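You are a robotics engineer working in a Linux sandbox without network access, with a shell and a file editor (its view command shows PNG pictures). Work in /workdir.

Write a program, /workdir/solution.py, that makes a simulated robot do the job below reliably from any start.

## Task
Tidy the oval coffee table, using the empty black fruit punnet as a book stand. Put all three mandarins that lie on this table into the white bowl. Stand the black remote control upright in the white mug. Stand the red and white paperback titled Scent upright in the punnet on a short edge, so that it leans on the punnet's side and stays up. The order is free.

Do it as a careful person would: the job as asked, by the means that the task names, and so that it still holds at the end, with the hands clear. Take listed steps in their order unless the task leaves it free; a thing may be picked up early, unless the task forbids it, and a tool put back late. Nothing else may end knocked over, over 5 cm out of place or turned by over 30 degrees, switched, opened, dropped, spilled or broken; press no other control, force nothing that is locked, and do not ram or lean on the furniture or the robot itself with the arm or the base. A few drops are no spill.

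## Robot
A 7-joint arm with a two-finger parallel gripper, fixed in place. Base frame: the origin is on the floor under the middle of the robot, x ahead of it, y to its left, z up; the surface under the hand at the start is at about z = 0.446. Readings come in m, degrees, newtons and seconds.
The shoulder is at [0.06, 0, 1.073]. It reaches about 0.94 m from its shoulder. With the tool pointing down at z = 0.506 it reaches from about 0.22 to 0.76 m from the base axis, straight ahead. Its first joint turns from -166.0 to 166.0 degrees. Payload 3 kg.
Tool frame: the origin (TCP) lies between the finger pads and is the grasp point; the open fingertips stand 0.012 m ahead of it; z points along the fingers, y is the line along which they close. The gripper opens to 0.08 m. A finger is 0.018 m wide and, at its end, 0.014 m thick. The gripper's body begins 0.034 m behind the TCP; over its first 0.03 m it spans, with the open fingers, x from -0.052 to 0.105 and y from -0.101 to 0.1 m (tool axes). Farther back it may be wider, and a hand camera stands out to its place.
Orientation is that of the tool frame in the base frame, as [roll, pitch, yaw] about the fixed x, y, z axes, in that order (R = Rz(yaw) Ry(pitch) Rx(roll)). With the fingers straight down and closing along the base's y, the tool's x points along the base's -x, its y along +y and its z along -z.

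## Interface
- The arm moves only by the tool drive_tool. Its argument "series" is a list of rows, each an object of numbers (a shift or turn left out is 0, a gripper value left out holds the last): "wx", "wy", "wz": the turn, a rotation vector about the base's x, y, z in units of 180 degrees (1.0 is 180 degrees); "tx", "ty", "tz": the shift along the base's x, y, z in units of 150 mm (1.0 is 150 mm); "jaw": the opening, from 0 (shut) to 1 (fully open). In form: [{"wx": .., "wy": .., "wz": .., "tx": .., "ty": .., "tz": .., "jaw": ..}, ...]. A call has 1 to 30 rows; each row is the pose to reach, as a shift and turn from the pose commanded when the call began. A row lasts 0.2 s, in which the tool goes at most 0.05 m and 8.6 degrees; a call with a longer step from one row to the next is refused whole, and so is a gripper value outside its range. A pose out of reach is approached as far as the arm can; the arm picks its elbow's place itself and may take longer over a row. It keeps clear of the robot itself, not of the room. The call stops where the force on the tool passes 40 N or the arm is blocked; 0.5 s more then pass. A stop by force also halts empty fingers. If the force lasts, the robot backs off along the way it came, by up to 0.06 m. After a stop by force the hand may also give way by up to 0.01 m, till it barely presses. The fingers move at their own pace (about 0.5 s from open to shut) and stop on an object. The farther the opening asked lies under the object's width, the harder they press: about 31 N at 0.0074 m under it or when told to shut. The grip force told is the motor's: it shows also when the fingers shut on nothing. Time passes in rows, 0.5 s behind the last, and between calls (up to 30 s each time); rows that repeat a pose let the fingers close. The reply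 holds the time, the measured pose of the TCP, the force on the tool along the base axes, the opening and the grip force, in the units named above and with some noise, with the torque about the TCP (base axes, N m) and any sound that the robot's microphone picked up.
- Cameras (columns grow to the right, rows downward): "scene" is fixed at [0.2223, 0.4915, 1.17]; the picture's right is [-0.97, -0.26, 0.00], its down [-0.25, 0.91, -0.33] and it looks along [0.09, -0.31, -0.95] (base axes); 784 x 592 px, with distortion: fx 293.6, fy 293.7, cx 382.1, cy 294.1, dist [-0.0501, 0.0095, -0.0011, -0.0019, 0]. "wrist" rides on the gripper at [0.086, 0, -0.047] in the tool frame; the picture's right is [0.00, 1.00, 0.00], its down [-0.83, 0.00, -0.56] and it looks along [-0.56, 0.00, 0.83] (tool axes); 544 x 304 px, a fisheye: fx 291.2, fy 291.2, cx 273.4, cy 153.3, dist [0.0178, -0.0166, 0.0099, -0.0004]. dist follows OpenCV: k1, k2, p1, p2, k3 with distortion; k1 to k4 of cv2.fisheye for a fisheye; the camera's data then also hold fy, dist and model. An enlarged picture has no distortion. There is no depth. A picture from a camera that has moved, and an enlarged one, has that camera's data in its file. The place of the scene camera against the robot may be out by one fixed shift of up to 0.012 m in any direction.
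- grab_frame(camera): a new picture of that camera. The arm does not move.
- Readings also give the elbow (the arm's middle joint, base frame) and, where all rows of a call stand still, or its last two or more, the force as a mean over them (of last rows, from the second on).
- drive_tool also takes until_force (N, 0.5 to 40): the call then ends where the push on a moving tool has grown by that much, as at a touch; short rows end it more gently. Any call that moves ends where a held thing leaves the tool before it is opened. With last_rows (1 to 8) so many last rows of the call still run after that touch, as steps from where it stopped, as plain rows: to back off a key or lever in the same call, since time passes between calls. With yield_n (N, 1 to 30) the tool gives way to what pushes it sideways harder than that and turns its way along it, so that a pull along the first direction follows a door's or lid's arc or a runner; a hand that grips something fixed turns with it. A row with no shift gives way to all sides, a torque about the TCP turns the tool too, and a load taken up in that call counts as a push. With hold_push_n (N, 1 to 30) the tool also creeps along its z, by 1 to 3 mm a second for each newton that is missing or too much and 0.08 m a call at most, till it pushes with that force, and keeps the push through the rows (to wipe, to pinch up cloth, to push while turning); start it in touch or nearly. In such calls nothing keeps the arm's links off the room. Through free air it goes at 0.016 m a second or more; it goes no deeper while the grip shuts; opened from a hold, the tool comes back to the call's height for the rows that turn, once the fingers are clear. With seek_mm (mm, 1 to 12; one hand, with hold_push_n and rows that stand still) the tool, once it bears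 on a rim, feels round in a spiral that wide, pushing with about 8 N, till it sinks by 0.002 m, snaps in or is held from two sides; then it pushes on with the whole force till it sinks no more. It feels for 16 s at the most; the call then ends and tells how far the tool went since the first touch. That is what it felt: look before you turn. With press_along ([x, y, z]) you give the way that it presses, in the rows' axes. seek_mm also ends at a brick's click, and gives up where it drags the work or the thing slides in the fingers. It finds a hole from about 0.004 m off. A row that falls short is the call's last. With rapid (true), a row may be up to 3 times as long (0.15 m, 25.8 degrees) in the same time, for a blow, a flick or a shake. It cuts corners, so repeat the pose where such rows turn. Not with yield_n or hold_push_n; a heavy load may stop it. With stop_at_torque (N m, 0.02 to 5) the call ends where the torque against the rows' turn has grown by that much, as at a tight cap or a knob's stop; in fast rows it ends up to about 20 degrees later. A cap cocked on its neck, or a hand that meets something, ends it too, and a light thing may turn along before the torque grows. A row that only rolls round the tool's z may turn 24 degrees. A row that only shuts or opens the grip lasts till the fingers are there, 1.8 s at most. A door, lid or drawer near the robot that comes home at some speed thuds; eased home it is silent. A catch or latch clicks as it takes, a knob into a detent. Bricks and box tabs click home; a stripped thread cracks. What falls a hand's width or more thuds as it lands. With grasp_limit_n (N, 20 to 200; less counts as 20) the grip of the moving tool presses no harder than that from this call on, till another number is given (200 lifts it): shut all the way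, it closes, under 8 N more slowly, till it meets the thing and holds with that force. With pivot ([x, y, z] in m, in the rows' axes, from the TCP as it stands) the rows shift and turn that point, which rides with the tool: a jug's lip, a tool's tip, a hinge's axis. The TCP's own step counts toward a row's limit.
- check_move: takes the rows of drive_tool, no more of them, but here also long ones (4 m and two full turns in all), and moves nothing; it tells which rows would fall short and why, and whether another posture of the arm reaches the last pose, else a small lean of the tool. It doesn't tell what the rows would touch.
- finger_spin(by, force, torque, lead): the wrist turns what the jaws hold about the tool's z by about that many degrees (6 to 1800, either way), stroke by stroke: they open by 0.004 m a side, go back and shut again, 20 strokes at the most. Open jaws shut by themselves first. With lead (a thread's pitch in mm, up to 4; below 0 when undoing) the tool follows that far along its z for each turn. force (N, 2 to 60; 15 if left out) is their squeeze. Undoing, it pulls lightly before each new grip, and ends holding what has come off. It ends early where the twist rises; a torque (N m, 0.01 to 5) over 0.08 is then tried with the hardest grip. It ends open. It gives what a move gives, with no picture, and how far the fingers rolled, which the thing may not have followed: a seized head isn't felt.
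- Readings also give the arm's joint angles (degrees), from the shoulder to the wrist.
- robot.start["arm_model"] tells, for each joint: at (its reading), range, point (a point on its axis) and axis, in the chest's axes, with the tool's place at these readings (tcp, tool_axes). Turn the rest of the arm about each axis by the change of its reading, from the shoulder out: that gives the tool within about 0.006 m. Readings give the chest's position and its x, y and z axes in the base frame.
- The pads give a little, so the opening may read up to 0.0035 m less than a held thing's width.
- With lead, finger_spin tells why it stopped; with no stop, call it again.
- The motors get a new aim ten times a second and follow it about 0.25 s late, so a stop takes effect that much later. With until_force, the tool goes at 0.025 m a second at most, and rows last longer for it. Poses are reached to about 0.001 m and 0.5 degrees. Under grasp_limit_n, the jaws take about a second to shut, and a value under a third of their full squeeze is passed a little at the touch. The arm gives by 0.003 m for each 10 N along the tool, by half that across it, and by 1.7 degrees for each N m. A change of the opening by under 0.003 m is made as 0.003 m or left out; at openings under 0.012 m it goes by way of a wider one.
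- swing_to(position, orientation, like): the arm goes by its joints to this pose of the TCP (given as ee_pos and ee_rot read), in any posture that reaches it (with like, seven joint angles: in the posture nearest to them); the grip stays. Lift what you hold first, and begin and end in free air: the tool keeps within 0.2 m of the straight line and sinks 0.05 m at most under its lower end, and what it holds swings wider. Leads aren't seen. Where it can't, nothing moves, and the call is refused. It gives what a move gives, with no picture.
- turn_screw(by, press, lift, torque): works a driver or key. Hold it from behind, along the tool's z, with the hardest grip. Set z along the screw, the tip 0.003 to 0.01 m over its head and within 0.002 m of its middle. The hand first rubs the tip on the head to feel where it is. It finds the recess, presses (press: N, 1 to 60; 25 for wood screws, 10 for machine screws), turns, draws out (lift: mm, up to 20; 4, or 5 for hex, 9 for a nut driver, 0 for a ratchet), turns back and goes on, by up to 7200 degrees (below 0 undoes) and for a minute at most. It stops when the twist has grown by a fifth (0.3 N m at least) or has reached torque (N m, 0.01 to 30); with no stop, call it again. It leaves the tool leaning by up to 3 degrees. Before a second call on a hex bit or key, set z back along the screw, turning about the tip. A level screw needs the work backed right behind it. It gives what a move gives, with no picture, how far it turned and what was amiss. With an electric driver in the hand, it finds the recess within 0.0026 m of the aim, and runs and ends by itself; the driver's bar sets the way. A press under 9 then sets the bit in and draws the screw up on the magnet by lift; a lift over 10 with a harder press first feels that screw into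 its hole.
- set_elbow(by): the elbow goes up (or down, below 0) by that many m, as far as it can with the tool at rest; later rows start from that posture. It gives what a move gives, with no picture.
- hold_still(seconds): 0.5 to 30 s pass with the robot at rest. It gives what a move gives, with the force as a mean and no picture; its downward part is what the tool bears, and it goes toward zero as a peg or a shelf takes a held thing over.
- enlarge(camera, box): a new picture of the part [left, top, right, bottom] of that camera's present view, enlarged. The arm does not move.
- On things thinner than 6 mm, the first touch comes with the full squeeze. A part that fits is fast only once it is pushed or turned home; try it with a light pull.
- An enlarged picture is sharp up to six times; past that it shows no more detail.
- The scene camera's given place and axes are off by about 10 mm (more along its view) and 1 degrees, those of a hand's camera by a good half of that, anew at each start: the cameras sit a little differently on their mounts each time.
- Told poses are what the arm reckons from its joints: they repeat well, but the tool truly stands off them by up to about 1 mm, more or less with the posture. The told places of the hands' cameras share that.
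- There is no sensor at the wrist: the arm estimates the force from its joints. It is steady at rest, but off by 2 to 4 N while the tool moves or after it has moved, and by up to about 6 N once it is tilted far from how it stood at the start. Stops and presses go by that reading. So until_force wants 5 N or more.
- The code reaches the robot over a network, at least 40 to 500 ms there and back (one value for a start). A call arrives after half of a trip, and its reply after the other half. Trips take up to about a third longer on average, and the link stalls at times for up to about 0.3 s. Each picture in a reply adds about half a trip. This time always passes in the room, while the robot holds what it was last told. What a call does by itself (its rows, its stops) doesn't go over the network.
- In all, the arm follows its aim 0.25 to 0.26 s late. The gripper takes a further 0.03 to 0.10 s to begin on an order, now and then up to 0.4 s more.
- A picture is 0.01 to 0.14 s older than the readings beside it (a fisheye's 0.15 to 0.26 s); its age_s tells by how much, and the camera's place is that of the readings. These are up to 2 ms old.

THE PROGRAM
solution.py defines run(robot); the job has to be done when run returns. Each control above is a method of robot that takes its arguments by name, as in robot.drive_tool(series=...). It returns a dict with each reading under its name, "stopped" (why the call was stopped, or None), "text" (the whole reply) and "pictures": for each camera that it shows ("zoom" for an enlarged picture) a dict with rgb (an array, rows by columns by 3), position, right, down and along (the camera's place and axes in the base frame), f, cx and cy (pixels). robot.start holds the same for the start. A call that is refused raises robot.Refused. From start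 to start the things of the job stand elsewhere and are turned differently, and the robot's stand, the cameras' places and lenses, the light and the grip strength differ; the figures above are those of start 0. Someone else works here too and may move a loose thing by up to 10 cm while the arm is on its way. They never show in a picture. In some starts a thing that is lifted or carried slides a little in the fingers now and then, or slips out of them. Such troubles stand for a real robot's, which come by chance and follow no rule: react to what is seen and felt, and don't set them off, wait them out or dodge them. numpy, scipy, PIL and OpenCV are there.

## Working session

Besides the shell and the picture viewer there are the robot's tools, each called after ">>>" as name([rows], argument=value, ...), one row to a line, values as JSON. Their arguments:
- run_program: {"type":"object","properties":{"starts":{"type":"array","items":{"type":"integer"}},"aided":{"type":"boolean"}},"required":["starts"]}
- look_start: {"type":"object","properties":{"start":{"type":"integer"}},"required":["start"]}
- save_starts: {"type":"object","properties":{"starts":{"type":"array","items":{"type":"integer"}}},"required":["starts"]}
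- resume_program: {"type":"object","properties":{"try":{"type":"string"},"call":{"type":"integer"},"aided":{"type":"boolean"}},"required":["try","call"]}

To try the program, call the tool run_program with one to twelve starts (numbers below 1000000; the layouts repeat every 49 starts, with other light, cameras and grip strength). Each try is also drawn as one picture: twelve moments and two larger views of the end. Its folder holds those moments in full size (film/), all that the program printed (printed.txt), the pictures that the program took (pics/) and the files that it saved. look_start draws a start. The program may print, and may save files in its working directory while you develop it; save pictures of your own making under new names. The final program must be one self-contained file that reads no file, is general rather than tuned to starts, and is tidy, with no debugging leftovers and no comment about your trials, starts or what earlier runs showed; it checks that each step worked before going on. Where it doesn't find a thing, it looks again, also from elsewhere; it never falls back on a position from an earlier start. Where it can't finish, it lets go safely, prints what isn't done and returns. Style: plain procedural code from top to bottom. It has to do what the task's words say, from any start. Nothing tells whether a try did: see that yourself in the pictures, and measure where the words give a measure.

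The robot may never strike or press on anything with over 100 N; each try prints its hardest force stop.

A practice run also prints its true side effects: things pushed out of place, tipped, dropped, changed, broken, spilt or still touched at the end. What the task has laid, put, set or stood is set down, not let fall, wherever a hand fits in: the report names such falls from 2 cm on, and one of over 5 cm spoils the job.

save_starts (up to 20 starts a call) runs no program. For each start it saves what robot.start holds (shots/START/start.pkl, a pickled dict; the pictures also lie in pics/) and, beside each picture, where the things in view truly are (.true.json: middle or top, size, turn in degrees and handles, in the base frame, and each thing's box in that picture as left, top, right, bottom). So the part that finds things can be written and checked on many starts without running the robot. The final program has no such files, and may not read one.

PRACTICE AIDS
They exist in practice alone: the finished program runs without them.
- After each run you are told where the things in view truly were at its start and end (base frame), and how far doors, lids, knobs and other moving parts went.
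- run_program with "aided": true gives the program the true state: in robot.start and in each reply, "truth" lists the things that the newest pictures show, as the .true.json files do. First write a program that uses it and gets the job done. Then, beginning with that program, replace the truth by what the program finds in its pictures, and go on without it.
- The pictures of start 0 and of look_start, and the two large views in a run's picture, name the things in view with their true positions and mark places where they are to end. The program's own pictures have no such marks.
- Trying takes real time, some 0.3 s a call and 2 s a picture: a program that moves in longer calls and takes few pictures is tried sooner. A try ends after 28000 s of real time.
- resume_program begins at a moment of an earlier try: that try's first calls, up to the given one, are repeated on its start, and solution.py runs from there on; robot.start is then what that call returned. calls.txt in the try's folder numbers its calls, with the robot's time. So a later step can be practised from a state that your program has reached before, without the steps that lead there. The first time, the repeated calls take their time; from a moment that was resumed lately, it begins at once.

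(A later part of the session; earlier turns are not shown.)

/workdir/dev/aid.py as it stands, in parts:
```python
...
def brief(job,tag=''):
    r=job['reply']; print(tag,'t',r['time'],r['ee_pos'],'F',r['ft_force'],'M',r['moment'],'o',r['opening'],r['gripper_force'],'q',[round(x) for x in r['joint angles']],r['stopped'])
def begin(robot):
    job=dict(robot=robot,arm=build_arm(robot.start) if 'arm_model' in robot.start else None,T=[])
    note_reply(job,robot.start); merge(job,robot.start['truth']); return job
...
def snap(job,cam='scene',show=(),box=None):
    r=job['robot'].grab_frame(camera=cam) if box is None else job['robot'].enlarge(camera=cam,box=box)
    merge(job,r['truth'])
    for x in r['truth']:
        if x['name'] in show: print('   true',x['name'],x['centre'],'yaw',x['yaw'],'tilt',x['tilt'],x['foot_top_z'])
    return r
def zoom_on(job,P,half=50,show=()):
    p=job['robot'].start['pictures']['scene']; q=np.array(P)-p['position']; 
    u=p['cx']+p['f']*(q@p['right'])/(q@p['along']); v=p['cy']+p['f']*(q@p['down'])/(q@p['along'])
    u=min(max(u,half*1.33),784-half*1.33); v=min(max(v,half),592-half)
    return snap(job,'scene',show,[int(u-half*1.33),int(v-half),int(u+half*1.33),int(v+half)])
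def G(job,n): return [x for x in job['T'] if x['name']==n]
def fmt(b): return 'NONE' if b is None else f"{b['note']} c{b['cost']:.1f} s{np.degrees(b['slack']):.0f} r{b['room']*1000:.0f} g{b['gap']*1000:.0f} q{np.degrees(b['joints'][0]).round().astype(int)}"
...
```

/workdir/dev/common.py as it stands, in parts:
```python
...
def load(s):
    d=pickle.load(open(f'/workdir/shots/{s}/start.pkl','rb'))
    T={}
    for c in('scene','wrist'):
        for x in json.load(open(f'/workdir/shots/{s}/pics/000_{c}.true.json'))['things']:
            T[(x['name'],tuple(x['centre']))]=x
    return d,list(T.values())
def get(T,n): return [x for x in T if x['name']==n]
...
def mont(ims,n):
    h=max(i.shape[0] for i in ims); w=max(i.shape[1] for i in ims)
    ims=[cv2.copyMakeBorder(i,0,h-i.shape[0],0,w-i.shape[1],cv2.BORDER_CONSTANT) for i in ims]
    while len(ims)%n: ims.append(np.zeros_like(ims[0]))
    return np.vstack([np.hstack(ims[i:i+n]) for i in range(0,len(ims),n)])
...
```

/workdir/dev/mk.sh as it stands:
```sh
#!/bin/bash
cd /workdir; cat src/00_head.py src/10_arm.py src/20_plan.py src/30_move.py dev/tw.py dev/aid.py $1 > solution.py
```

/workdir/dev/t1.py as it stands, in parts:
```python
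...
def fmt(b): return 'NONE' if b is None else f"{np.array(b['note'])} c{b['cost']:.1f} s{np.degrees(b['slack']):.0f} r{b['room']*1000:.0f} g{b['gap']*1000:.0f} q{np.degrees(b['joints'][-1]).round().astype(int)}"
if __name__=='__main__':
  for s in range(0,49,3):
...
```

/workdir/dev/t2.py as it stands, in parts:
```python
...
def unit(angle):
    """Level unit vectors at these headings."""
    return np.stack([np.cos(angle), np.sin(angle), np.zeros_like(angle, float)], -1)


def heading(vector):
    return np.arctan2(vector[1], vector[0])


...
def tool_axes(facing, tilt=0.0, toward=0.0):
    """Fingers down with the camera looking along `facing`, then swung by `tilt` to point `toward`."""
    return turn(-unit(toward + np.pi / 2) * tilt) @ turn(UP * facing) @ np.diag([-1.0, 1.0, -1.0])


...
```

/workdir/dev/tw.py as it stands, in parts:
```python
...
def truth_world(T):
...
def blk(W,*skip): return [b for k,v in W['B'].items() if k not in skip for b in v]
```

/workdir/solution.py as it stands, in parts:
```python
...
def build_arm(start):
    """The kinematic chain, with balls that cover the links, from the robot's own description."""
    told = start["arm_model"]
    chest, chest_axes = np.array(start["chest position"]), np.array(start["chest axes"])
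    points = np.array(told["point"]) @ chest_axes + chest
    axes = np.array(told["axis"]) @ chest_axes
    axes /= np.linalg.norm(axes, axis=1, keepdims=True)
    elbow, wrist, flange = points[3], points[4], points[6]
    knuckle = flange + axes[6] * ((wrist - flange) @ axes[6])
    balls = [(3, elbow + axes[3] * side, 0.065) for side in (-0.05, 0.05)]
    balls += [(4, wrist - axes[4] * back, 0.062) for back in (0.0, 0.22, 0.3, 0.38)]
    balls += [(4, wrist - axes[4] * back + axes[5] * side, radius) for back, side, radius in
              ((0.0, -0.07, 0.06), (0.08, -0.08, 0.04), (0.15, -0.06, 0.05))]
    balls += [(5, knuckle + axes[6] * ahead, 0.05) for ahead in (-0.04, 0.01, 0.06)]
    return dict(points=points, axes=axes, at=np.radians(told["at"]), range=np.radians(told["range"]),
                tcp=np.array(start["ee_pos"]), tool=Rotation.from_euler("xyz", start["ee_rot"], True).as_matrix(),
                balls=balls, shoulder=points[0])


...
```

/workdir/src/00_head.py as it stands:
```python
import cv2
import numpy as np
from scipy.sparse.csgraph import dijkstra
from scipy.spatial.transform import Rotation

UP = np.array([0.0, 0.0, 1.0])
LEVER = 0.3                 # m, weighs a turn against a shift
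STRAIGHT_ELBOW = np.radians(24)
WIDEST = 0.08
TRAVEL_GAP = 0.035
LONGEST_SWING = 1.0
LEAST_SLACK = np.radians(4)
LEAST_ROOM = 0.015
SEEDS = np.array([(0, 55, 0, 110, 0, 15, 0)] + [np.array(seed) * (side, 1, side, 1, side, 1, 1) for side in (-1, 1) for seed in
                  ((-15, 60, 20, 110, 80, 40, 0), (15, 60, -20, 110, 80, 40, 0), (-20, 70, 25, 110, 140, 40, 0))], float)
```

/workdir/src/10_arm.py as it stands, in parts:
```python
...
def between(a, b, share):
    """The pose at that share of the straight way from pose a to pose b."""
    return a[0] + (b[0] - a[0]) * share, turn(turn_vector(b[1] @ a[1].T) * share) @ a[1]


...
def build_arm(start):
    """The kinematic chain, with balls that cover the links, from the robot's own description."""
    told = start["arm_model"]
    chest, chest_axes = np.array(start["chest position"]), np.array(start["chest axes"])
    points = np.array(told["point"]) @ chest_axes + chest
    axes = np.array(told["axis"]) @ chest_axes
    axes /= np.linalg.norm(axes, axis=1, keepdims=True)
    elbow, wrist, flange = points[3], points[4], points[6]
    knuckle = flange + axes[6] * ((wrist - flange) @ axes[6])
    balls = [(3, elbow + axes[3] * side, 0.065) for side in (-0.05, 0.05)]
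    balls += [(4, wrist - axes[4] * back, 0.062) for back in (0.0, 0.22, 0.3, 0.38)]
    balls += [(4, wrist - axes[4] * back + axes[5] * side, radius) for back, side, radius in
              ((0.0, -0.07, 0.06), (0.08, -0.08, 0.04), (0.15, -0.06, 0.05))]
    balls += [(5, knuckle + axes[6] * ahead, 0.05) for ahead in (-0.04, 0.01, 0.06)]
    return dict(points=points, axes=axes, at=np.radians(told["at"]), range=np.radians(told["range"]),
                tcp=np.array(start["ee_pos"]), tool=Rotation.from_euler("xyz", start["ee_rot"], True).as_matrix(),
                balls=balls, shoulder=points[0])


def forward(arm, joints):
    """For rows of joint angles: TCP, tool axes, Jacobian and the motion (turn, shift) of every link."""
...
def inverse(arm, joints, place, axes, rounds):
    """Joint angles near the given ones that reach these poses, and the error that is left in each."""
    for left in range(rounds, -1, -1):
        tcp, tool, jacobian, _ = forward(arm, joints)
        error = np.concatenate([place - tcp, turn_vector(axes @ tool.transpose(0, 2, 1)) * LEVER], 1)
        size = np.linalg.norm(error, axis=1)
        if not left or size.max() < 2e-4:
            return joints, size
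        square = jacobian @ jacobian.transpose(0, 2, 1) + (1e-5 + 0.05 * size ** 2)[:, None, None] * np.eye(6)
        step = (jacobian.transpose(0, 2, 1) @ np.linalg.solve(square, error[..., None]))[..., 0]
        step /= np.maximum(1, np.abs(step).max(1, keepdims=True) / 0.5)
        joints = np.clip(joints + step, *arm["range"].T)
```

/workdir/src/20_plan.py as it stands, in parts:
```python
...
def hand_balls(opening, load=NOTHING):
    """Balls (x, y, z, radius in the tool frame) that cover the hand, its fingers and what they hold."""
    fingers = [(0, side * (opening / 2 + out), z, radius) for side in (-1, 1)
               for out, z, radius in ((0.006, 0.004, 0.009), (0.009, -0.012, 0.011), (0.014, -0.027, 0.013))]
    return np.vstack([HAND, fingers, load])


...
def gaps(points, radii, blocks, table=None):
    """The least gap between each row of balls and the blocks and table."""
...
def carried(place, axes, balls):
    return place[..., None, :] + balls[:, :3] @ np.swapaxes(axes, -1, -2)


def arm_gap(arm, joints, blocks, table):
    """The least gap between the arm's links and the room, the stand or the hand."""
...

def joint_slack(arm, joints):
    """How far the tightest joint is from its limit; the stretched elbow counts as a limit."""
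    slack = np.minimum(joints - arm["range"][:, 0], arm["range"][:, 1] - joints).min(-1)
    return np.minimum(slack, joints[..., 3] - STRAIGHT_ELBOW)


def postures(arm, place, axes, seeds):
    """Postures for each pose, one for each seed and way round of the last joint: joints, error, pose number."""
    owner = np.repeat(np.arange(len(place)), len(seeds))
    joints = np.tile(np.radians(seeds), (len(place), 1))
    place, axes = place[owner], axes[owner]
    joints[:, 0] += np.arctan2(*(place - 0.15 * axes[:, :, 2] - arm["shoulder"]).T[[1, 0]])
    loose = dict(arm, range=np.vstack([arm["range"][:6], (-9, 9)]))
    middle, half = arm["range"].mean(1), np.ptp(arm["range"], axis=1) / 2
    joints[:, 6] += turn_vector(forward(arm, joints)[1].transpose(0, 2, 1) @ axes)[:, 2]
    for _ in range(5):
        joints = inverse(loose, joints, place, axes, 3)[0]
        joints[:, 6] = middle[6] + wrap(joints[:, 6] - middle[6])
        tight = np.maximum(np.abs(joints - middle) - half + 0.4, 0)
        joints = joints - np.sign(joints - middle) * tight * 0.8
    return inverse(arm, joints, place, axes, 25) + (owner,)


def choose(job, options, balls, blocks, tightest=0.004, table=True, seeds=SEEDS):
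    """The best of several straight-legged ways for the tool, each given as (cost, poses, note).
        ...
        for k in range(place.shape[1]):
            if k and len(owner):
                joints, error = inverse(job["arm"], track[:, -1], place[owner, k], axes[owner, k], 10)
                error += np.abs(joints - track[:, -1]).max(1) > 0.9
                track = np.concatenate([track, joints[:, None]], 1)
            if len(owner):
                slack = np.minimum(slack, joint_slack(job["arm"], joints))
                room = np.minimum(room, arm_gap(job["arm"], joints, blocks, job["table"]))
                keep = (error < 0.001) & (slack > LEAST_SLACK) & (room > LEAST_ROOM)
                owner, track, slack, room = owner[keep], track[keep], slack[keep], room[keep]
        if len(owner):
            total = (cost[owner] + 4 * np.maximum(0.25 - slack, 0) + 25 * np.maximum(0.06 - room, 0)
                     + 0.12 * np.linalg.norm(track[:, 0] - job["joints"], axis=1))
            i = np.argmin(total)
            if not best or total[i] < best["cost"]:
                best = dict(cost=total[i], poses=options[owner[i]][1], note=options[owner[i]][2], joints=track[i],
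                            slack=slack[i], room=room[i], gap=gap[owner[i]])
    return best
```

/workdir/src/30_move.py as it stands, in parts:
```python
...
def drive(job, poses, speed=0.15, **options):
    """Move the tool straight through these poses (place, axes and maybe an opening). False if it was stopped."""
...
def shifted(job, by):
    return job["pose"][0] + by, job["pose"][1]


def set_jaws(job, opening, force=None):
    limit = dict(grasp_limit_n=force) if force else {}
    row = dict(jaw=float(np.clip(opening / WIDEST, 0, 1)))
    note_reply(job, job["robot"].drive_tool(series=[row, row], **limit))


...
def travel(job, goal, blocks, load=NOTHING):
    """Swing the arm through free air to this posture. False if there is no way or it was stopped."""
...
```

>>> run_program(starts=[37], aided=true)

```text
start 37: the program ran to its end; ended at 55 s after 43 calls; force stops 0; side effects: none; picture: runs/006_start37/film.png
truly, at the start (base frame, m): mandarin middle [0.646, -0.043, 0.479], turned 124.0 degrees; rice bowl middle [0.667, -0.201, 0.487], turned 162.0 degrees; mandarin middle [0.495, -0.106, 0.479], turned 20.0 degrees; television remote middle [0.401, 0.033, 0.468], turned 21.0 degrees; mug middle [0.706, 0.103, 0.505], turned -36.0 degrees; paperback middle [0.477, -0.233, 0.467], turned -180.0 degrees; fruit punnet middle [0.608, 0.335, 0.545], turned -165.0 degrees; mandarin middle [0.551, 0.117, 0.479], turned 105.0 degrees; cake box middle [0.575, 0.316, 0.48], turned -160.0 degrees; remote mute button middle [0.388, 0.096, 0.479], slid to -0.0 (shut 0.0, open 0.002); remote power button middle [0.368, 0.088, 0.479], slid to -0.0 (shut 0.0, open 0.002)
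truly, at the end (base frame, m): mandarin middle [0.63, -0.192, 0.531], turned 150.0 degrees; rice bowl middle [0.667, -0.201, 0.487], turned 161.0 degrees; mandarin middle [0.685, -0.205, 0.486], turned 48.0 degrees; television remote middle [0.401, 0.033, 0.468], turned 21.0 degrees; mug middle [0.706, 0.103, 0.505], turned -36.0 degrees; paperback middle [0.477, -0.233, 0.467], turned -180.0 degrees; fruit punnet middle [0.608, 0.335, 0.545], turned -165.0 degrees; mandarin middle [0.645, -0.196, 0.492], turned -54.0 degrees; wine bottle middle [0.74, -0.355, 0.616], turned -30.0 degrees; bottle cap middle [0.74, -0.355, 0.768], turned -30.0 degrees; flower vase middle [0.574, -0.489, 0.557], turned -180.0 degrees; tied tulip bunch middle [0.597, -0.496, 0.676], turned -180.0 degrees; remote channel down button middle [0.41, 0.04, 0.479], slid to -0.0 (shut 0.0, open 0.002); remote volume down button middle [0.39, 0.032, 0.479], slid to -0.0 (shut 0.0, open 0.002); remote channel up button middle [0.401, 0.063, 0.479], slid to -0.0 (shut 0.0, open 0.002); remote volume up button middle [0.381, 0.055, 0.479], slid to -0.0 (shut 0.0, open 0.002)
truly, parts that move: remote mute button slides from 0 (shut) to 2 (open) mm: -0 at the start, -0 to -0 on the way, -0 at the end; remote power button slides from 0 (shut) to 2 (open) mm: -0 at the start, -0 to -0 on the way, -0 at the end; remote channel down button slides from 0 (shut) to 2 (open) mm: -0 at the start, -0 to -0 on the way, -0 at the end; remote volume down button slides from 0 (shut) to 2 (open) mm: -0 at the start, -0 to -0 on the way, -0 at the end; remote channel up button slides from 0 (shut) to 2 (open) mm: -0 at the start, -0 to -0 on the way, -0 at the end; remote volume up button slides from 0 (shut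) to 2 (open) mm: -0 at the start, -0 to -0 on the way, -0 at the end
106.0 tilt 24 [0.529, 0.589]
place (0, 0) c0.2 s20 r91 g43 q[  1  66 -18  95  40  25 -25]
True
 t 32.6 [0.6421, -0.1928, 0.6017] F [-0.5, 0.2, -1.1] M [0.04, 0.02, 0.02] o 0.0408 21.5 q [1, 66, -17, 95, 40, 25, -25] None
down t 34.9 [0.6431, -0.1927, 0.5228] F [0.8, 0.4, 0.5] M [-0.02, 0.07, 0.04] o 0.0408 21.4 q [-2, 79, -15, 83, 39, 23, -23] None
   true mandarin [0.646, -0.043, 0.479] yaw 124.0 tilt 24 [0.449, 0.509]
   true rice bowl [0.667, -0.201, 0.487] yaw 162.0 tilt 0 [0.459, 0.515]
   true mandarin [0.668, -0.201, 0.485] yaw 55.0 tilt 24 [0.455, 0.515]
   true mandarin [0.642, -0.192, 0.519] yaw -46.0 tilt 24 [0.489, 0.55]
   true mandarin [0.646, -0.043, 0.479] yaw 124.0 tilt 24 [0.449, 0.509]
   true rice bowl [0.667, -0.201, 0.487] yaw 161.0 tilt 0 [0.459, 0.515]
   true mandarin [0.669, -0.201, 0.485] yaw 55.0 tilt 24 [0.455, 0.515]
   true mandarin [0.638, -0.192, 0.51] yaw -46.0 tilt 25 [0.479, 0.542]
pick (0, 320) c0.1 s15 r82 g30 q[ 16  70 -16  95  46  22  10]
True
 t 41.3 [0.6455, -0.0429, 0.5621] F [0.3, 1.4, -0.6] M [-0.14, 0.05, 0.11] o 0.0696 0.1 q [16, 70, -16, 95, 46, 22, 10] None
shut t 45.0 [0.6466, -0.0433, 0.4816] F [-0.1, 1.0, -0.7] M [-0.02, 0.08, 0.05] o 0.0436 21.6 q [13, 84, -15, 81, 45, 21, 13] None
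up t 46.4 [0.6454, -0.043, 0.5615] F [1.5, 2.1, -0.2] M [-0.08, 0.23, -0.03] o 0.0436 21.5 q [15, 70, -16, 95, 45, 21, 11] None
   true mandarin [0.645, -0.043, 0.559] yaw 124.0 tilt 24 [0.529, 0.59]
   true mandarin [0.669, -0.201, 0.485] yaw 55.0 tilt 24 [0.455, 0.515]
   true mandarin [0.638, -0.192, 0.51] yaw -46.0 tilt 25 [0.479, 0.542]
place (0, 0) c0.1 s22 r91 g43 q[  1  64 -18  97  39  26 -25]
True
 t 48.3 [0.6425, -0.1923, 0.6143] F [-0.1, 3.2, -1.2] M [-0.32, 0.01, 0.1] o 0.0436 21.2 q [0, 64, -16, 97, 37, 25, -23] None
down t 50.8 [0.6431, -0.1936, 0.5367] F [-0.4, 1.9, 6.4] M [-0.2, -0.05, 0.04] o 0.0436 21.6 q [-3, 76, -14, 86, 37, 23, -23] None
   true mandarin [0.643, -0.193, 0.535] yaw 150.0 tilt 22 [0.505, 0.564]
   true rice bowl [0.667, -0.201, 0.487] yaw 161.0 tilt 0 [0.459, 0.515]
   true mandarin [0.684, -0.205, 0.486] yaw 48.0 tilt 22 [0.456, 0.515]
   true mandarin [0.645, -0.196, 0.492] yaw -53.0 tilt 58 [0.453, 0.531]
   true mandarin [0.63, -0.192, 0.531] yaw 150.0 tilt 17 [0.5, 0.561]
   true rice bowl [0.667, -0.201, 0.487] yaw 161.0 tilt 0 [0.459, 0.515]
   true mandarin [0.685, -0.205, 0.486] yaw 48.0 tilt 22 [0.457, 0.516]
   true mandarin [0.645, -0.196, 0.492] yaw -54.0 tilt 59 [0.454, 0.531]
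```

```bash
cd /workdir; cat > dev/show.py <<'E'
import sys,glob; sys.path.insert(0,'/workdir/dev')
from common import *
run=sorted(glob.glob(f'/workdir/runs/{sys.argv[1]}*'))[-1]; sel=sys.argv[2]; n=int(sys.argv[3]); H=int(sys.argv[4]) if len(sys.argv)>4 else 300
fs=sorted(glob.glob(run+'/pics/*.png'))
if ':' in sel: a,b=sel.split(':'); fs=fs[int(a or 0):int(b) if b else None]
else: fs=[f for f in fs if int(f.split('/')[-1].split('_')[0]) in map(int,sel.split(','))]
ims=[]
for f in fs:
    im=cv2.imread(f); im=cv2.resize(im,None,fx=H/im.shape[0],fy=H/im.shape[0],interpolation=cv2.INTER_AREA); im=im[:,max(0,(im.shape[1]-H*4//3)//2):][:,:H*4//3].copy(); cv2.putText(im,f.split('/')[-1][:-4],(4,16),0,0.5,(255,255,255),1); ims.append(im)
cv2.imwrite('/workdir/view/a.jpg',mont(ims,n))
E
python3 dev/show.py 006 2: 4; head -22 runs/006*/printed.txt
```

```text
pick (0, 320) c0.2 s25 r72 g30 q[-14  60   0 126   0  -6  40]
True
 t 3.3 [0.495, -0.1063, 0.5622] F [0.8, 1.8, 0.8] M [-0.06, 0.15, 0.0] o 0.07 0.1 q [-14, 60, 0, 125, 2, -5, 38] None
shut t 6.8 [0.4952, -0.1057, 0.4816] F [1.5, 1.2, 1.5] M [-0.11, 0.11, 0.02] o 0.0424 21.4 q [-14, 74, 0, 113, 3, -7, 38] None
up t 8.1 [0.4945, -0.1055, 0.5625] F [0.9, 0.9, -1.3] M [0.0, 0.19, -0.02] o 0.0424 21.6 q [-13, 60, 0, 126, 3, -6, 37] None
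   true mandarin [0.646, -0.043, 0.479] yaw 124.0 tilt 24 [0.449, 0.509]
   true mandarin [0.495, -0.106, 0.56] yaw 20.0 tilt 24 [0.53, 0.59]
   true mandarin [0.551, 0.117, 0.479] yaw 105.0 tilt 24 [0.449, 0.509]
place (0, 0) c0.3 s12 r79 g40 q[  1  73 -19  85  40  29 -23]
True
 t 12.8 [0.6665, -0.2012, 0.5783] F [-1.0, 1.3, -0.2] M [0.0, -0.08, 0.04] o 0.0424 21.5 q [-1, 72, -18, 85, 37, 28, -22] None
down t 15.2 [0.6673, -0.2008, 0.4978] F [-0.6, 0.7, 0.3] M [-0.03, -0.07, 0.05] o 0.0424 21.3 q [-4, 86, -16, 70, 36, 28, -19] None
   true mandarin [0.646, -0.043, 0.479] yaw 124.0 tilt 24 [0.449, 0.509]
   true rice bowl [0.667, -0.201, 0.487] yaw 162.0 tilt 0 [0.459, 0.515]
   true mandarin [0.668, -0.201, 0.495] yaw 55.0 tilt 24 [0.465, 0.525]
   true mandarin [0.551, 0.117, 0.479] yaw 105.0 tilt 24 [0.449, 0.509]
   true mandarin [0.646, -0.043, 0.479] yaw 124.0 tilt 24 [0.449, 0.509]
   true rice bowl [0.667, -0.201, 0.487] yaw 162.0 tilt 0 [0.459, 0.515]
   true mandarin [0.668, -0.201, 0.485] yaw 55.0 tilt 24 [0.455, 0.515]
   true mandarin [0.551, 0.117, 0.479] yaw 105.0 tilt 24 [0.449, 0.509]
pick (0, 120) c0.2 s21 r68 g34 q[ -7  65  12 110 -60  12 -76]
True
```

View /workdir/view/a.jpg

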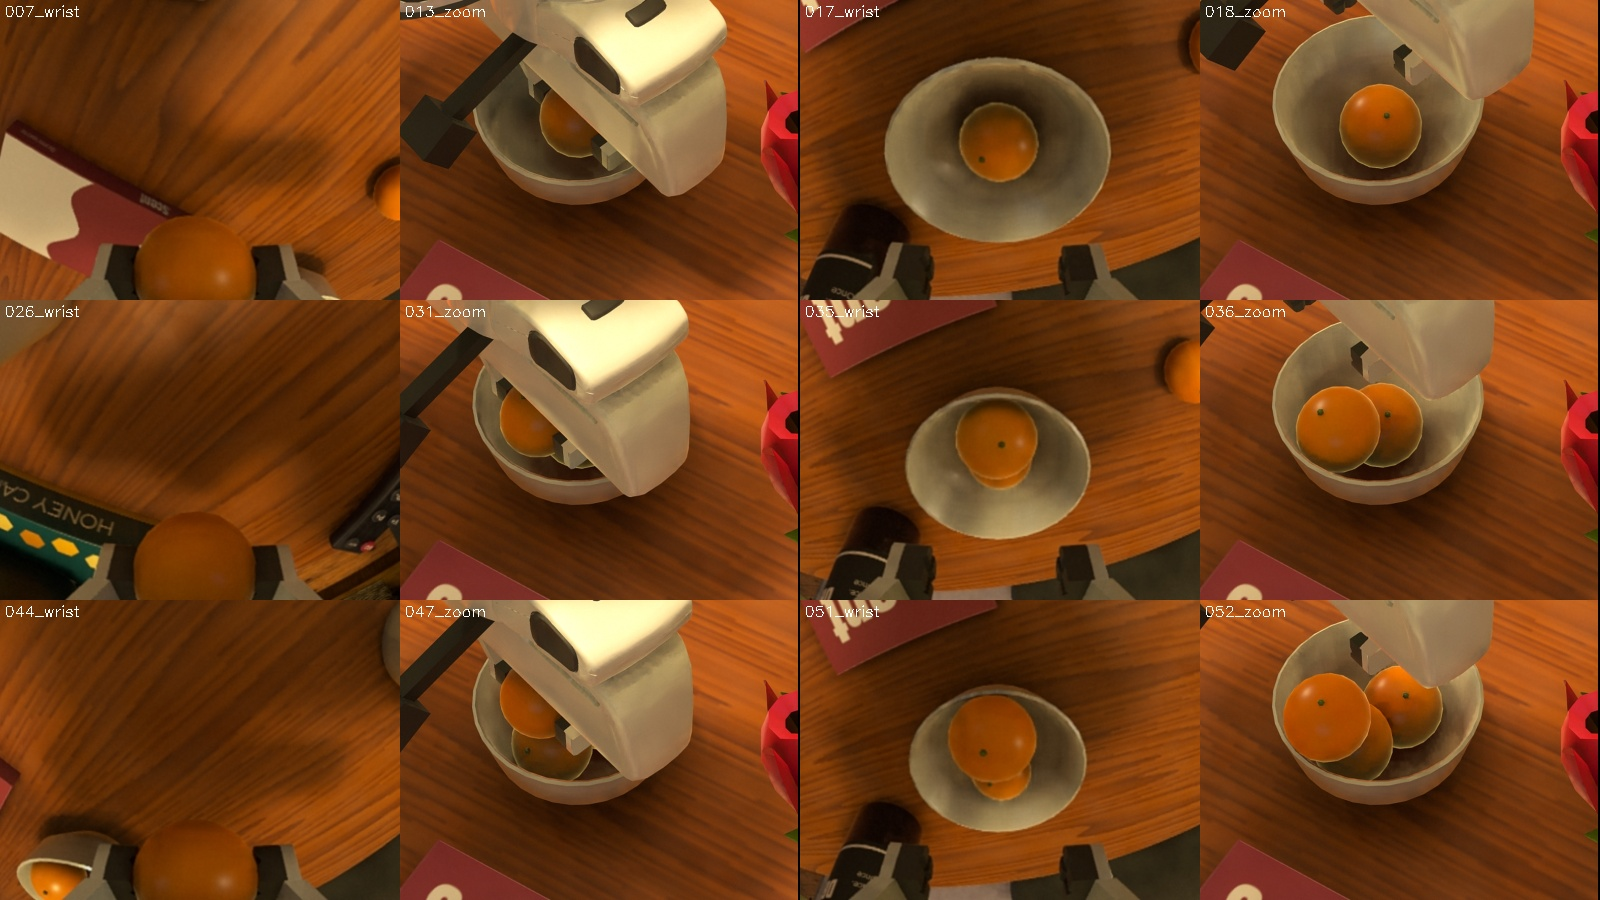

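```bash
cd /workdir; cat > dev/e2.py <<'E'
def run(robot):
    job=begin(robot); z=job['z']; S=job['arm']['shoulder']
    for it in range(3):
        c=max([np.array(m['centre']) for m in G(job,'mandarin')],key=lambda c:np.linalg.norm(c-S))
        print('dist',np.linalg.norm(c-S))
        if np.linalg.norm(c-S)<0.935: break
        W=job['W']; me=min((k for k in W['B'] if k[1:].isdigit()),key=lambda k:np.hypot(*(np.array(W['B'][k][0][:2])-c[:2])))
        out=heading(c-S); opts=[]
        for phi in (10,20,30,40):
          for tilt in (10,15,20,25):
            for side in (-1,1):
              for sk in (-15,0,15):
                o=out+np.radians(sk)
                R=tool_axes(o+side*np.pi/2,np.radians(tilt),o); far=R[:,1]*np.sign(R[:,1]@unit(o))
                E=c+0.0205*(np.sin(np.radians(phi))*unit(o)+np.cos(np.radians(phi))*UP)
                p=E-far*0.04-R[:,2]*0.012
                opts.append((abs(phi-30)/10+abs(sk)/30,[(p+UP*0.05,R),(p,R),(p-unit(o)*0.04,R),(p-unit(o)*0.04+UP*0.05,R)],(phi,tilt,side,sk)))
        b=choose(job,opts,hand_balls(0.08),blk(W,me)); print('roll',fmt(b),np.degrees(b['joints'][1]))
        set_jaws(job,0.08); print(travel(job,b['joints'][0],blk(W))); brief(job)
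        p,R=b['poses'][1]
        drive(job,[(p+UP*0.008,R)],0.05); brief(job,'near')
        drive(job,[(p-UP*0.004,R)],0.006,until_force=5); brief(job,'touch %s'%((job['pose'][0]-p)*1000)); zoom_on(job,c,40,('mandarin',))
        d=b['poses'][2][0]-p
        for k in range(2):
            drive(job,[shifted(job,d/2)],0.02); brief(job,'pull'); snap(job,'wrist',('mandarin',))
        drive(job,[shifted(job,UP*0.06)]); zoom_on(job,c,40,('mandarin',))
    bowl=np.array(G(job,'rice bowl')[0]['centre']); bowl[2]=z; out=heading(bowl-S); opts=[]; W=job['W']
    for h in (0.048,0.052,0.056):
      for tilt in (15,20,25,30):
        for side in (-1,1):
          for sk in (-30,-15,0,15,30):
            o=out+np.radians(sk)
            R=tool_axes(o+side*np.pi/2,np.radians(tilt),o); p=bowl-unit(o)*(0.056-(0.056-h)*0.3)+UP*h
            opts.append(((h-0.048)*100+abs(sk)/30+abs(tilt-20)/10,[(p-R[:,2]*0.05,R),(p,R),(p-unit(out)*0.07,R)],(h,tilt,side,sk)))
    b=choose(job,opts,hand_balls(0.025),blk(W,'bowl','m0','m1','m2')); print('bowl',fmt(b),np.degrees(b['joints'][1]))
    set_jaws(job,0.025); print(travel(job,b['joints'][0],blk(W))); brief(job)
    drive(job,b['poses'][1:2],0.05); brief(job,'at'); set_jaws(job,0,20); brief(job,'shut'); zoom_on(job,bowl,40,('rice bowl',)); snap(job,'wrist')
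    drive(job,b['poses'][2:],0.04); brief(job,'pulled'); zoom_on(job,bowl,40,('rice bowl',))
    set_jaws(job,0.025); drive(job,[shifted(job,-job['pose'][1][:,2]*0.06)]); zoom_on(job,bowl,40,('rice bowl',))
E
dev/mk.sh dev/e2.py
```

```text
(no output)
```

>>> run_program(starts=[24], aided=true)

```text
start 24: the program crashed; ended at 0 s after 0 calls; force stops 0; side effects: none; picture: runs/007_start24/film.png
truly, at the start (base frame, m): mandarin middle [0.753, 0.339, 0.475], turned 119.0 degrees; rice bowl middle [0.59, 0.466, 0.483], turned 20.0 degrees; mandarin middle [0.569, 0.277, 0.475], turned -113.0 degrees; television remote middle [0.46, 0.341, 0.463], turned 136.0 degrees; mug middle [0.37, 0.492, 0.501], turned -37.0 degrees; paperback middle [0.455, 0.121, 0.463], turned -76.0 degrees; fruit punnet middle [0.194, 0.639, 0.541], turned -121.0 degrees; mandarin middle [0.339, 0.23, 0.475], turned 113.0 degrees; tied tulip bunch middle [0.76, 0.03, 0.672], turned -136.0 degrees; bottle cap middle [0.766, 0.231, 0.763], turned 14.0 degrees; flower vase middle [0.738, 0.019, 0.553], turned -136.0 degrees
truly, at the end (base frame, m): mandarin middle [0.753, 0.339, 0.475], turned 119.0 degrees; rice bowl middle [0.59, 0.466, 0.483], turned 20.0 degrees; mandarin middle [0.569, 0.277, 0.475], turned -113.0 degrees; television remote middle [0.46, 0.341, 0.463], turned 136.0 degrees; mug middle [0.37, 0.492, 0.501], turned -37.0 degrees; paperback middle [0.455, 0.121, 0.463], turned -76.0 degrees; fruit punnet middle [0.194, 0.639, 0.541], turned -121.0 degrees; mandarin middle [0.339, 0.23, 0.475], turned 113.0 degrees; tied tulip bunch middle [0.76, 0.03, 0.672], turned -136.0 degrees; bottle cap middle [0.766, 0.231, 0.763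], turned 14.0 degrees; flower vase middle [0.738, 0.019, 0.553], turned -136.0 degrees
dist 0.9760054405586067
Traceback (most recent call last):
  File "solution.py", line 409, in run
    b=choose(job,opts,hand_balls(0.08),blk(W,me)); print('roll',fmt(b),np.degrees(b['joints'][1]))
                                                                                  ~^^^^^^^^^^
TypeError: 'NoneType' object is not subscriptable
```

```bash
cd /workdir; cat src/00_head.py src/10_arm.py src/20_plan.py src/30_move.py dev/tw.py dev/aid.py - > dev/t3.py <<'E'
from common import *
for s in (24,4,26):
    d,T=load(s); W=truth_world(T); job=dict(arm=build_arm(d),table=W['table'],joints=np.radians(d['joint angles']),T=T); S=job['arm']['shoulder']
    c=max([np.array(m['centre']) for m in G(job,'mandarin')],key=lambda c:np.linalg.norm(c-S))
    me=min((k for k in W['B'] if k[1:].isdigit()),key=lambda k:np.hypot(*(np.array(W['B'][k][0][:2])-c[:2])))
    out=heading(c-S)
    for phi in (0,15,30):
        res=[]
        for tilt in (10,20,30):
            for side in (-1,1):
                o=out
                R=tool_axes(o+side*np.pi/2,np.radians(tilt),o); far=R[:,1]*np.sign(R[:,1]@unit(o))
                E=c+0.0205*(np.sin(np.radians(phi))*unit(o)+np.cos(np.radians(phi))*UP)
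                p=E-far*0.04-R[:,2]*0.012
                q,e,_=postures(job['arm'],p[None],R[None],SEEDS); i=np.argmin(e); hb=hand_balls(0.08)
                res.append(f"t{tilt} {side} e{e[i]*1000:.1f} q{np.degrees(q[i,[1,3,5]]).round()} g{gaps(carried(p,R,hb),hb[:,3],blk(W,me))*1000:.0f} r{arm_gap(job['arm'],q[i:i+1],blk(W,me),W['table'])[0]*1000:.0f}")
        print(s,phi,' | '.join(res[:3]),'\n    ',' | '.join(res[3:]))
E
cd dev; python3 t3.py
```

```text
24 0 t10 -1 e58.9 q[99. 36. 31.] g-35 r-10 | t10 1 e58.7 q[99. 36. 31.] g-45 r-10 | t20 -1 e34.8 q[99. 45. 14.] g-21 r-3 
     t20 1 e34.4 q[99. 45. 14.] g-37 r-4 | t30 -1 e86.4 q[99. 46. -0.] g-6 r-1 | t30 1 e86.0 q[99. 46. -0.] g-30 r-4
24 15 t10 -1 e90.4 q[99. 33. 33.] g-37 r-10 | t10 1 e90.3 q[99. 33. 33.] g-49 r-10 | t20 -1 e64.1 q[99. 42. 15.] g-25 r-6 
     t20 1 e63.8 q[99. 42. 15.] g-42 r-7 | t30 -1 e105.9 q[99. 44.  1.] g-10 r-4 | t30 1 e105.6 q[99. 44.  1.] g-35 r-6
24 30 t10 -1 e111.7 q[99. 30. 34.] g-39 r-10 | t10 1 e111.6 q[99. 30. 34.] g-51 r-10 | t20 -1 e94.3 q[99. 38. 17.] g-28 r-9 
     t20 1 e94.1 q[99. 38. 17.] g-46 r-9 | t30 -1 e127.6 q[99. 41.  2.] g-14 r-6 | t30 1 e127.3 q[99. 41.  2.] g-39 r-8
4 0 t10 -1 e48.9 q[99. 40. 28.] g29 r47 | t10 1 e49.9 q[99. 40. 28.] g38 r47 | t20 -1 e41.7 q[99. 47. 11.] g27 r58 
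     t20 1 e42.3 q[99. 47. 11.] g39 r56 | t30 -1 e97.2 q[99. 48. -3.] g25 r60 | t30 1 e97.5 q[99. 48. -3.] g25 r56
4 15 t10 -1 e80.8 q[99. 36. 30.] g26 r43 | t10 1 e81.7 q[99. 36. 30.] g34 r43 | t20 -1 e67.1 q[99. 44. 13.] g23 r52 
     t20 1 e67.7 q[99. 44. 13.] g41 r52 | t30 -1 e114.5 q[99. 46. -1.] g21 r56 | t30 1 e114.7 q[99. 46. -1.] g29 r53
4 30 t10 -1 e108.6 q[99. 33. 31.] g23 r41 | t10 1 e109.1 q[99. 33. 31.] g30 r41 | t20 -1 e94.6 q[99. 41. 14.] g19 r48 
     t20 1 e95.1 q[99. 41. 14.] g37 r48 | t30 -1 e134.2 q[99. 43. -0.] g17 r52 | t30 1 e134.5 q[99. 43. -0.] g33 r50
26 0 t10 -1 e72.5 q[99. 36. 30.] g21 r40 | t10 1 e72.6 q[99. 36. 30.] g34 r40 | t20 -1 e55.5 q[99. 45. 13.] g12 r51 
     t20 1 e55.9 q[99. 45. 13.] g32 r50 | t30 -1 e104.3 q[99. 46. -1.] g0 r56 | t30 1 e104.8 q[99. 46. -1.] g29 r53
26 15 t10 -1 e99.9 q[99. 33. 32.] g21 r45 | t10 1 e100.0 q[99. 33. 32.] g36 r45 | t20 -1 e81.2 q[99. 42. 15.] g11 r43 
     t20 1 e81.5 q[99. 42. 15.] g33 r42 | t30 -1 e121.9 q[99. 44.  0.] g-1 r49 | t30 1 e122.3 q[99. 44.  0.] g29 r46
26 30 t10 -1 e120.0 q[99. 31. 33.] g19 r43 | t10 1 e120.1 q[99. 31. 33.] g37 r43 | t20 -1 e108.1 q[99. 39. 16.] g9 r40 
     t20 1 e108.4 q[99. 39. 16.] g34 r39 | t30 -1 e141.5 q[99. 42.  1.] g-3 r44 | t30 1 e141.8 q[99. 42.  1.] g29 r41
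```

```bash
cd /workdir; cat src/00_head.py src/10_arm.py src/20_plan.py src/30_move.py dev/tw.py dev/aid.py - > dev/t3.py <<'E'
from common import *
d,T=load(0); arm=build_arm(d); S=arm['shoulder']
g=np.stack(np.meshgrid(np.radians([99]),np.radians(np.arange(10,120,0.5)),np.radians(np.arange(-33,60,1.0))),-1).reshape(-1,3)
q=np.zeros((len(g),7)); q[:,[1,3,5]]=g; p,R,_,_=forward(arm,q)
for z in (0.46,0.48,0.5,0.52,0.56,0.6):
    k=np.abs(p[:,2]-z)<0.001; i=np.argmax(p[k,0]); print(z,p[k][i,0]-0.06,np.degrees(q[k][i]).round(),'tilt',np.degrees(np.arccos(-R[k][i,2,2])).round())
def ex(c): return 1000*(np.hypot(np.hypot(c[0]-0.06,c[1])-0.299,1.073-0.131-c[2])-0.618)
out=[]
for s in range(49):
    d,T=load(s); z=get(T,'paperback')[0]['centre'][2]-0.008
    f=lambda n,h:sorted([round(ex([*x['centre'][:2],z+h])) for x in get(T,n)])[::-1]
    out.append(f"{s:2d} b{f('rice bowl',0.045)[0]:4d} m{f('mandarin',0.022)[0]:4d}{f('mandarin',0.022)[1]:4d} r{f('television remote',0.01)[0]:4d} u{f('mug',0.14)[0]:4d}")
for i in range(0,49,4): print(' | '.join(out[i:i+4]))
E
cd dev; python3 t3.py
```

```text
0.46 0.6864237964112214 [ 0. 99.  0. 55.  0.  9.  0.] tilt 17.0
0.48 0.7099120291463901 [ 0. 99.  0. 53.  0.  8.  0.] tilt 21.0
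0.5 0.7310849525516203 [ 0. 99.  0. 48.  0. 13.  0.] tilt 20.0
0.52 0.7508500308187624 [ 0. 99.  0. 45.  0. 14.  0.] tilt 22.0
0.56 0.7850163401340733 [ 0. 99.  0. 40.  0. 13.  0.] tilt 28.0
0.6 0.814051201021118 [ 0. 99.  0. 37.  0. 10.  0.] tilt 34.0
 0 b  30 m   1 -37 r -52 u -28 |  1 b  12 m  -4 -91 r -83 u -52 |  2 b  -1 m -42 -98 r -85 u -23 |  3 b-121 m  19   0 r-120 u-109
 4 b  56 m  46 -36 r -55 u -70 |  5 b  21 m -78 -97 r-119 u -47 |  6 b   7 m -59 -88 r -46 u -45 |  7 b  13 m -19 -94 r -98 u -22
 8 b -18 m   3 -53 r-125 u-101 |  9 b  55 m -20 -91 r-105 u -94 | 10 b -47 m  14 -66 r -84 u -43 | 11 b   9 m -57 -68 r-111 u -22
12 b  18 m -27 -91 r -96 u -91 | 13 b  46 m  -6 -76 r -83 u -30 | 14 b -24 m  -3 -64 r -98 u-113 | 15 b -33 m -41-117 r -43 u -56
16 b  26 m -50-140 r -77 u -50 | 17 b -20 m  12 -98 r-108 u-116 | 18 b  20 m -54-118 r-115 u-118 | 19 b  50 m -13 -32 r -70 u -63
20 b  18 m -55 -80 r -35 u -50 | 21 b  10 m -17 -73 r -54 u  -8 | 22 b   1 m -60 -84 r-119 u-128 | 23 b  15 m -48 -75 r-110 u -67
24 b -17 m  45 -75 r -90 u-171 | 25 b  39 m -34 -39 r-100 u-132 | 26 b -29 m  48 -92 r-131 u-115 | 27 b -13 m  26 -97 r-128 u -76
28 b  53 m -32 -61 r-114 u -79 | 29 b  -4 m -36-118 r-111 u -75 | 30 b  -3 m -57-117 r -92 u-142 | 31 b -33 m -28-104 r-111 u-135
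32 b  48 m -11 -26 r -76 u -78 | 33 b -29 m -13 -96 r-106 u -52 | 34 b  21 m -73-138 r -80 u -61 | 35 b  15 m -55-115 r -76 u -82
36 b -17 m -73 -95 r-123 u-152 | 37 b -63 m -74-113 r-143 u-124 | 38 b  44 m  -9-107 r -83 u -21 | 39 b  22 m -24 -59 r -80 u -53
40 b  44 m -25 -90 r -76 u -36 | 41 b -35 m -25 -68 r-105 u-106 | 42 b  54 m -99-116 r  -5 u -43 | 43 b  46 m -99-122 r -43 u -28
44 b  39 m -23 -52 r -93 u -30 | 45 b  22 m -46 -73 r -69 u -38 | 46 b  38 m -51 -78 r-100 u-141 | 47 b  48 m  26 -97 r -30 u-101
48 b  21 m -45 -68 r -94 u -44
```

```bash
cd /workdir; python3 - <<'E'
s=open('/workdir/src/10_arm.py').read()
a=s.index("        square = jacobian @")
s=s[:a]+'''        damping = (2e-5 + 0.05 * size ** 2)[:, None, None] * np.eye(6)
        for _ in range(2):      # the second pass leaves out the joints that the first drives against a limit
            across = jacobian.transpose(0, 2, 1)
            step = (across @ np.linalg.solve(jacobian @ across + damping, error[..., None]))[..., 0]
            jacobian = jacobian * ~((joints <= low) & (step < 0) | (joints >= high) & (step > 0))[:, None]
        step /= np.maximum(1, np.abs(step).max(1, keepdims=True) / 0.5)
        joints = np.clip(joints + step, low, high)
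'''
s=s.replace("    for left in range(rounds, -1, -1):","    low, high = arm[\"range\"].T\n    for left in range(rounds, -1, -1):")
s=s.replace('''    return dict(points=points, axes=axes, at=np.radians(told["at"]), range=np.radians(told["range"]),''','''    limits = np.radians(np.array(told["range"]) + JOINT_MARGINS)
    return dict(points=points, axes=axes, at=np.radians(told["at"]), range=limits,''')
open('/workdir/src/10_arm.py','w').write(s)
s=open('/workdir/src/20_plan.py').read()
a=s.index("def joint_slack"); b=s.index("def postures")
s=s[:a]+'''def joint_slack(arm, joints):
    """How far the tightest joint is from its limit."""
    return np.minimum(joints - arm["range"][:, 0], arm["range"][:, 1] - joints).min(-1)


'''+s[b:]
s=s.replace("(error < 0.001) & (slack > LEAST_SLACK) & (room","(error < 0.001) & (room")
s=s.replace("4 * np.maximum(0.25 - slack, 0)","5 * np.maximum(0.2 - slack, 0)")
open('/workdir/src/20_plan.py','w').write(s)
s=open('/workdir/src/00_head.py').read()
s=s.replace("STRAIGHT_ELBOW = np.radians(24)\n","").replace("LEAST_SLACK = np.radians(4)\n","JOINT_MARGINS = [(4, -4), (4, -1.5), (4, -4), (28, -4), (8, -8), (4, -4), (6, -6)]     # degrees\n")
open('/workdir/src/00_head.py','w').write(s)
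E
cat > dev/e2.py <<'E'
def run(robot):
    job=begin(robot); z=job['z']; S=job['arm']['shoulder']
    bowl=np.array(G(job,'rice bowl')[0]['centre']); bowl[2]=z; out=heading(bowl-S); opts=[]; W=job['W']
    for w in (0.024,0.04,0.055,0.07):
      for tilt in (10,15,20,25):
        for side in (-1,1):
          for sk in (-30,-15,0,15,30):
            o=out+np.radians(sk)
            R=tool_axes(o+side*np.pi/2,np.radians(tilt),o); far=R[:,1]*np.sign(R[:,1]@unit(o))
            wall=bowl-unit(o)*0.054+UP*0.055
            p=wall+far*(0.012-w/2); p2=wall-unit(o)*(w/2-0.012)
            opts.append((w*30+abs(sk)/30+abs(tilt-18)/10,[(p+UP*0.05,R),(p,R),(p2,R),(wall-unit(out)*0.11,R)],(w,tilt,side,sk)))
    b=choose(job,opts,hand_balls(0.025),blk(W,'bowl','m0','m1','m2')); print('bowl',fmt(b),np.degrees(b['joints'][1]))
    w=b['note'][0]
    set_jaws(job,w); print(travel(job,b['joints'][0],blk(W))); brief(job)
    drive(job,b['poses'][1:2],0.05); brief(job,'at');  zoom_on(job,bowl,50,('rice bowl',)); snap(job,'wrist')
    for k in range(1,7): drive(job,[between(b['poses'][1],b['poses'][2],k/6)+(w+(0.014-w)*k/6,)],0.05); brief(job,'hook')
    zoom_on(job,bowl,50,('rice bowl',))
    set_jaws(job,0,20); brief(job,'shut'); zoom_on(job,bowl,50,('rice bowl',)); snap(job,'wrist')
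    drive(job,b['poses'][3:],0.05); brief(job,'pulled'); zoom_on(job,bowl,50,('rice bowl',))
    set_jaws(job,0.025); drive(job,[shifted(job,-job['pose'][1][:,2]*0.06)]); zoom_on(job,bowl,50,('rice bowl',))
E
dev/mk.sh dev/e2.py
```

```text
(no output)
```

>>> run_program(starts=[42], aided=true)

```text
start 42: the program crashed; ended at 0 s after 0 calls; force stops 0; side effects: none; picture: runs/008_start42/film.png
truly, at the start (base frame, m): mandarin middle [0.59, 0.019, 0.475], turned 149.0 degrees; rice bowl middle [0.855, -0.131, 0.483], turned 78.0 degrees; mandarin middle [0.536, -0.111, 0.475], turned 34.0 degrees; television remote middle [0.731, -0.13, 0.463], turned -179.0 degrees; mug middle [0.815, 0.059, 0.501], turned -92.0 degrees; paperback middle [0.46, -0.241, 0.463], turned -17.0 degrees; fruit punnet middle [0.641, 0.323, 0.541], turned -167.0 degrees; mandarin middle [0.51, 0.059, 0.475], turned 161.0 degrees
truly, at the end (base frame, m): mandarin middle [0.59, 0.019, 0.475], turned 149.0 degrees; rice bowl middle [0.855, -0.131, 0.483], turned 78.0 degrees; mandarin middle [0.536, -0.111, 0.475], turned 34.0 degrees; television remote middle [0.731, -0.13, 0.463], turned -179.0 degrees; mug middle [0.815, 0.059, 0.501], turned -92.0 degrees; paperback middle [0.46, -0.241, 0.463], turned -17.0 degrees; fruit punnet middle [0.641, 0.323, 0.541], turned -167.0 degrees; mandarin middle [0.51, 0.059, 0.475], turned 161.0 degrees
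Traceback (most recent call last):
  File "solution.py", line 407, in run
    b=choose(job,opts,hand_balls(0.025),blk(W,'bowl','m0','m1','m2')); print('bowl',fmt(b),np.degrees(b['joints'][1]))
                                                                                                      ~^^^^^^^^^^
TypeError: 'NoneType' object is not subscriptable
```

```bash
cd /workdir; cat > dev/dry.py <<'E'
# kinematic stand-in for the robot: checks that plans exist, no physics
import sys,runpy; sys.path.insert(0,'/workdir/dev')
from common import *
from scipy.spatial.transform import Rotation as Rot
M=runpy.run_path('/workdir/solution.py')
class Dry:
    class Refused(Exception): pass
    def __init__(s,n):
        d,T=load(n); s.start=dict(d,truth=T); s.T=T; s.arm=M['build_arm'](d); s.arm['range']=np.radians(d['arm_model']['range']); s.q=np.radians([d['joint angles']]); s.o=0.08
    def rep(s):
        p,R=M['forward'](s.arm,s.q)[:2]
        return dict(s.start,ee_pos=p[0].round(4).tolist(),ee_rot=Rot.from_matrix(R[0]).as_euler('xyz',True).tolist(),opening=s.o,**{'joint angles':np.degrees(s.q[0]).tolist()})
    def swing_to(s,position,orientation,like): s.q=np.radians([like]); return s.rep()
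    def drive_tool(s,series,**k):
        p,R=M['forward'](s.arm,s.q)[:2]
        for r in series:
            g=lambda *a:np.array([r.get(x,0) for x in a])
            s.q,e=M['inverse'](s.arm,s.q,p+g('tx','ty','tz')*0.15,Rot.from_rotvec(g('wx','wy','wz')*np.pi).as_matrix()@R,10); s.o=r.get('jaw',s.o/0.08)*0.08
        return s.rep()
    def grab_frame(s,**k): return s.rep()
    enlarge=hold_still=grab_frame
if __name__=='__main__':
    for n in sys.argv[1:]:
        print('=====',n)
        try: M['run'](Dry(int(n)))
        except Exception as e: print('EXC',repr(e))
E
python3 dev/dry.py 9 28 32 4 19 47 | grep -E '^(bowl|==|EXC|False)'
```

```text
===== 9
EXC TypeError("'NoneType' object is not subscriptable")
===== 28
bowl (0.07, 15, 1, 0) c3.6 s0 r68 g39 q[ -6  85   0  65   0  15 -90] [ -5.762  97.5     0.033  49.158   0.015  18.331 -90.04 ]
===== 32
bowl (0.055, 20, -1, 0) c3.1 s0 r61 g37 q[24 86  0 69  0  5 90] [23.981 97.5   -0.102 53.516  0.338  8.998 89.813]
===== 4
EXC TypeError("'NoneType' object is not subscriptable")
===== 19
bowl (0.07, 20, -1, 0) c3.5 s1 r61 g47 q[34 85  0 69  0  5 90] [33.942 96.99  -0.155 54.112  0.428  8.877 89.785]
===== 47
bowl (0.055, 20, 1, 0) c3.6 s0 r68 g17 q[  4  85   0  68   0   7 -90] [  4.431  97.377   0.185  52.256  -0.433  10.36  -89.759]
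```

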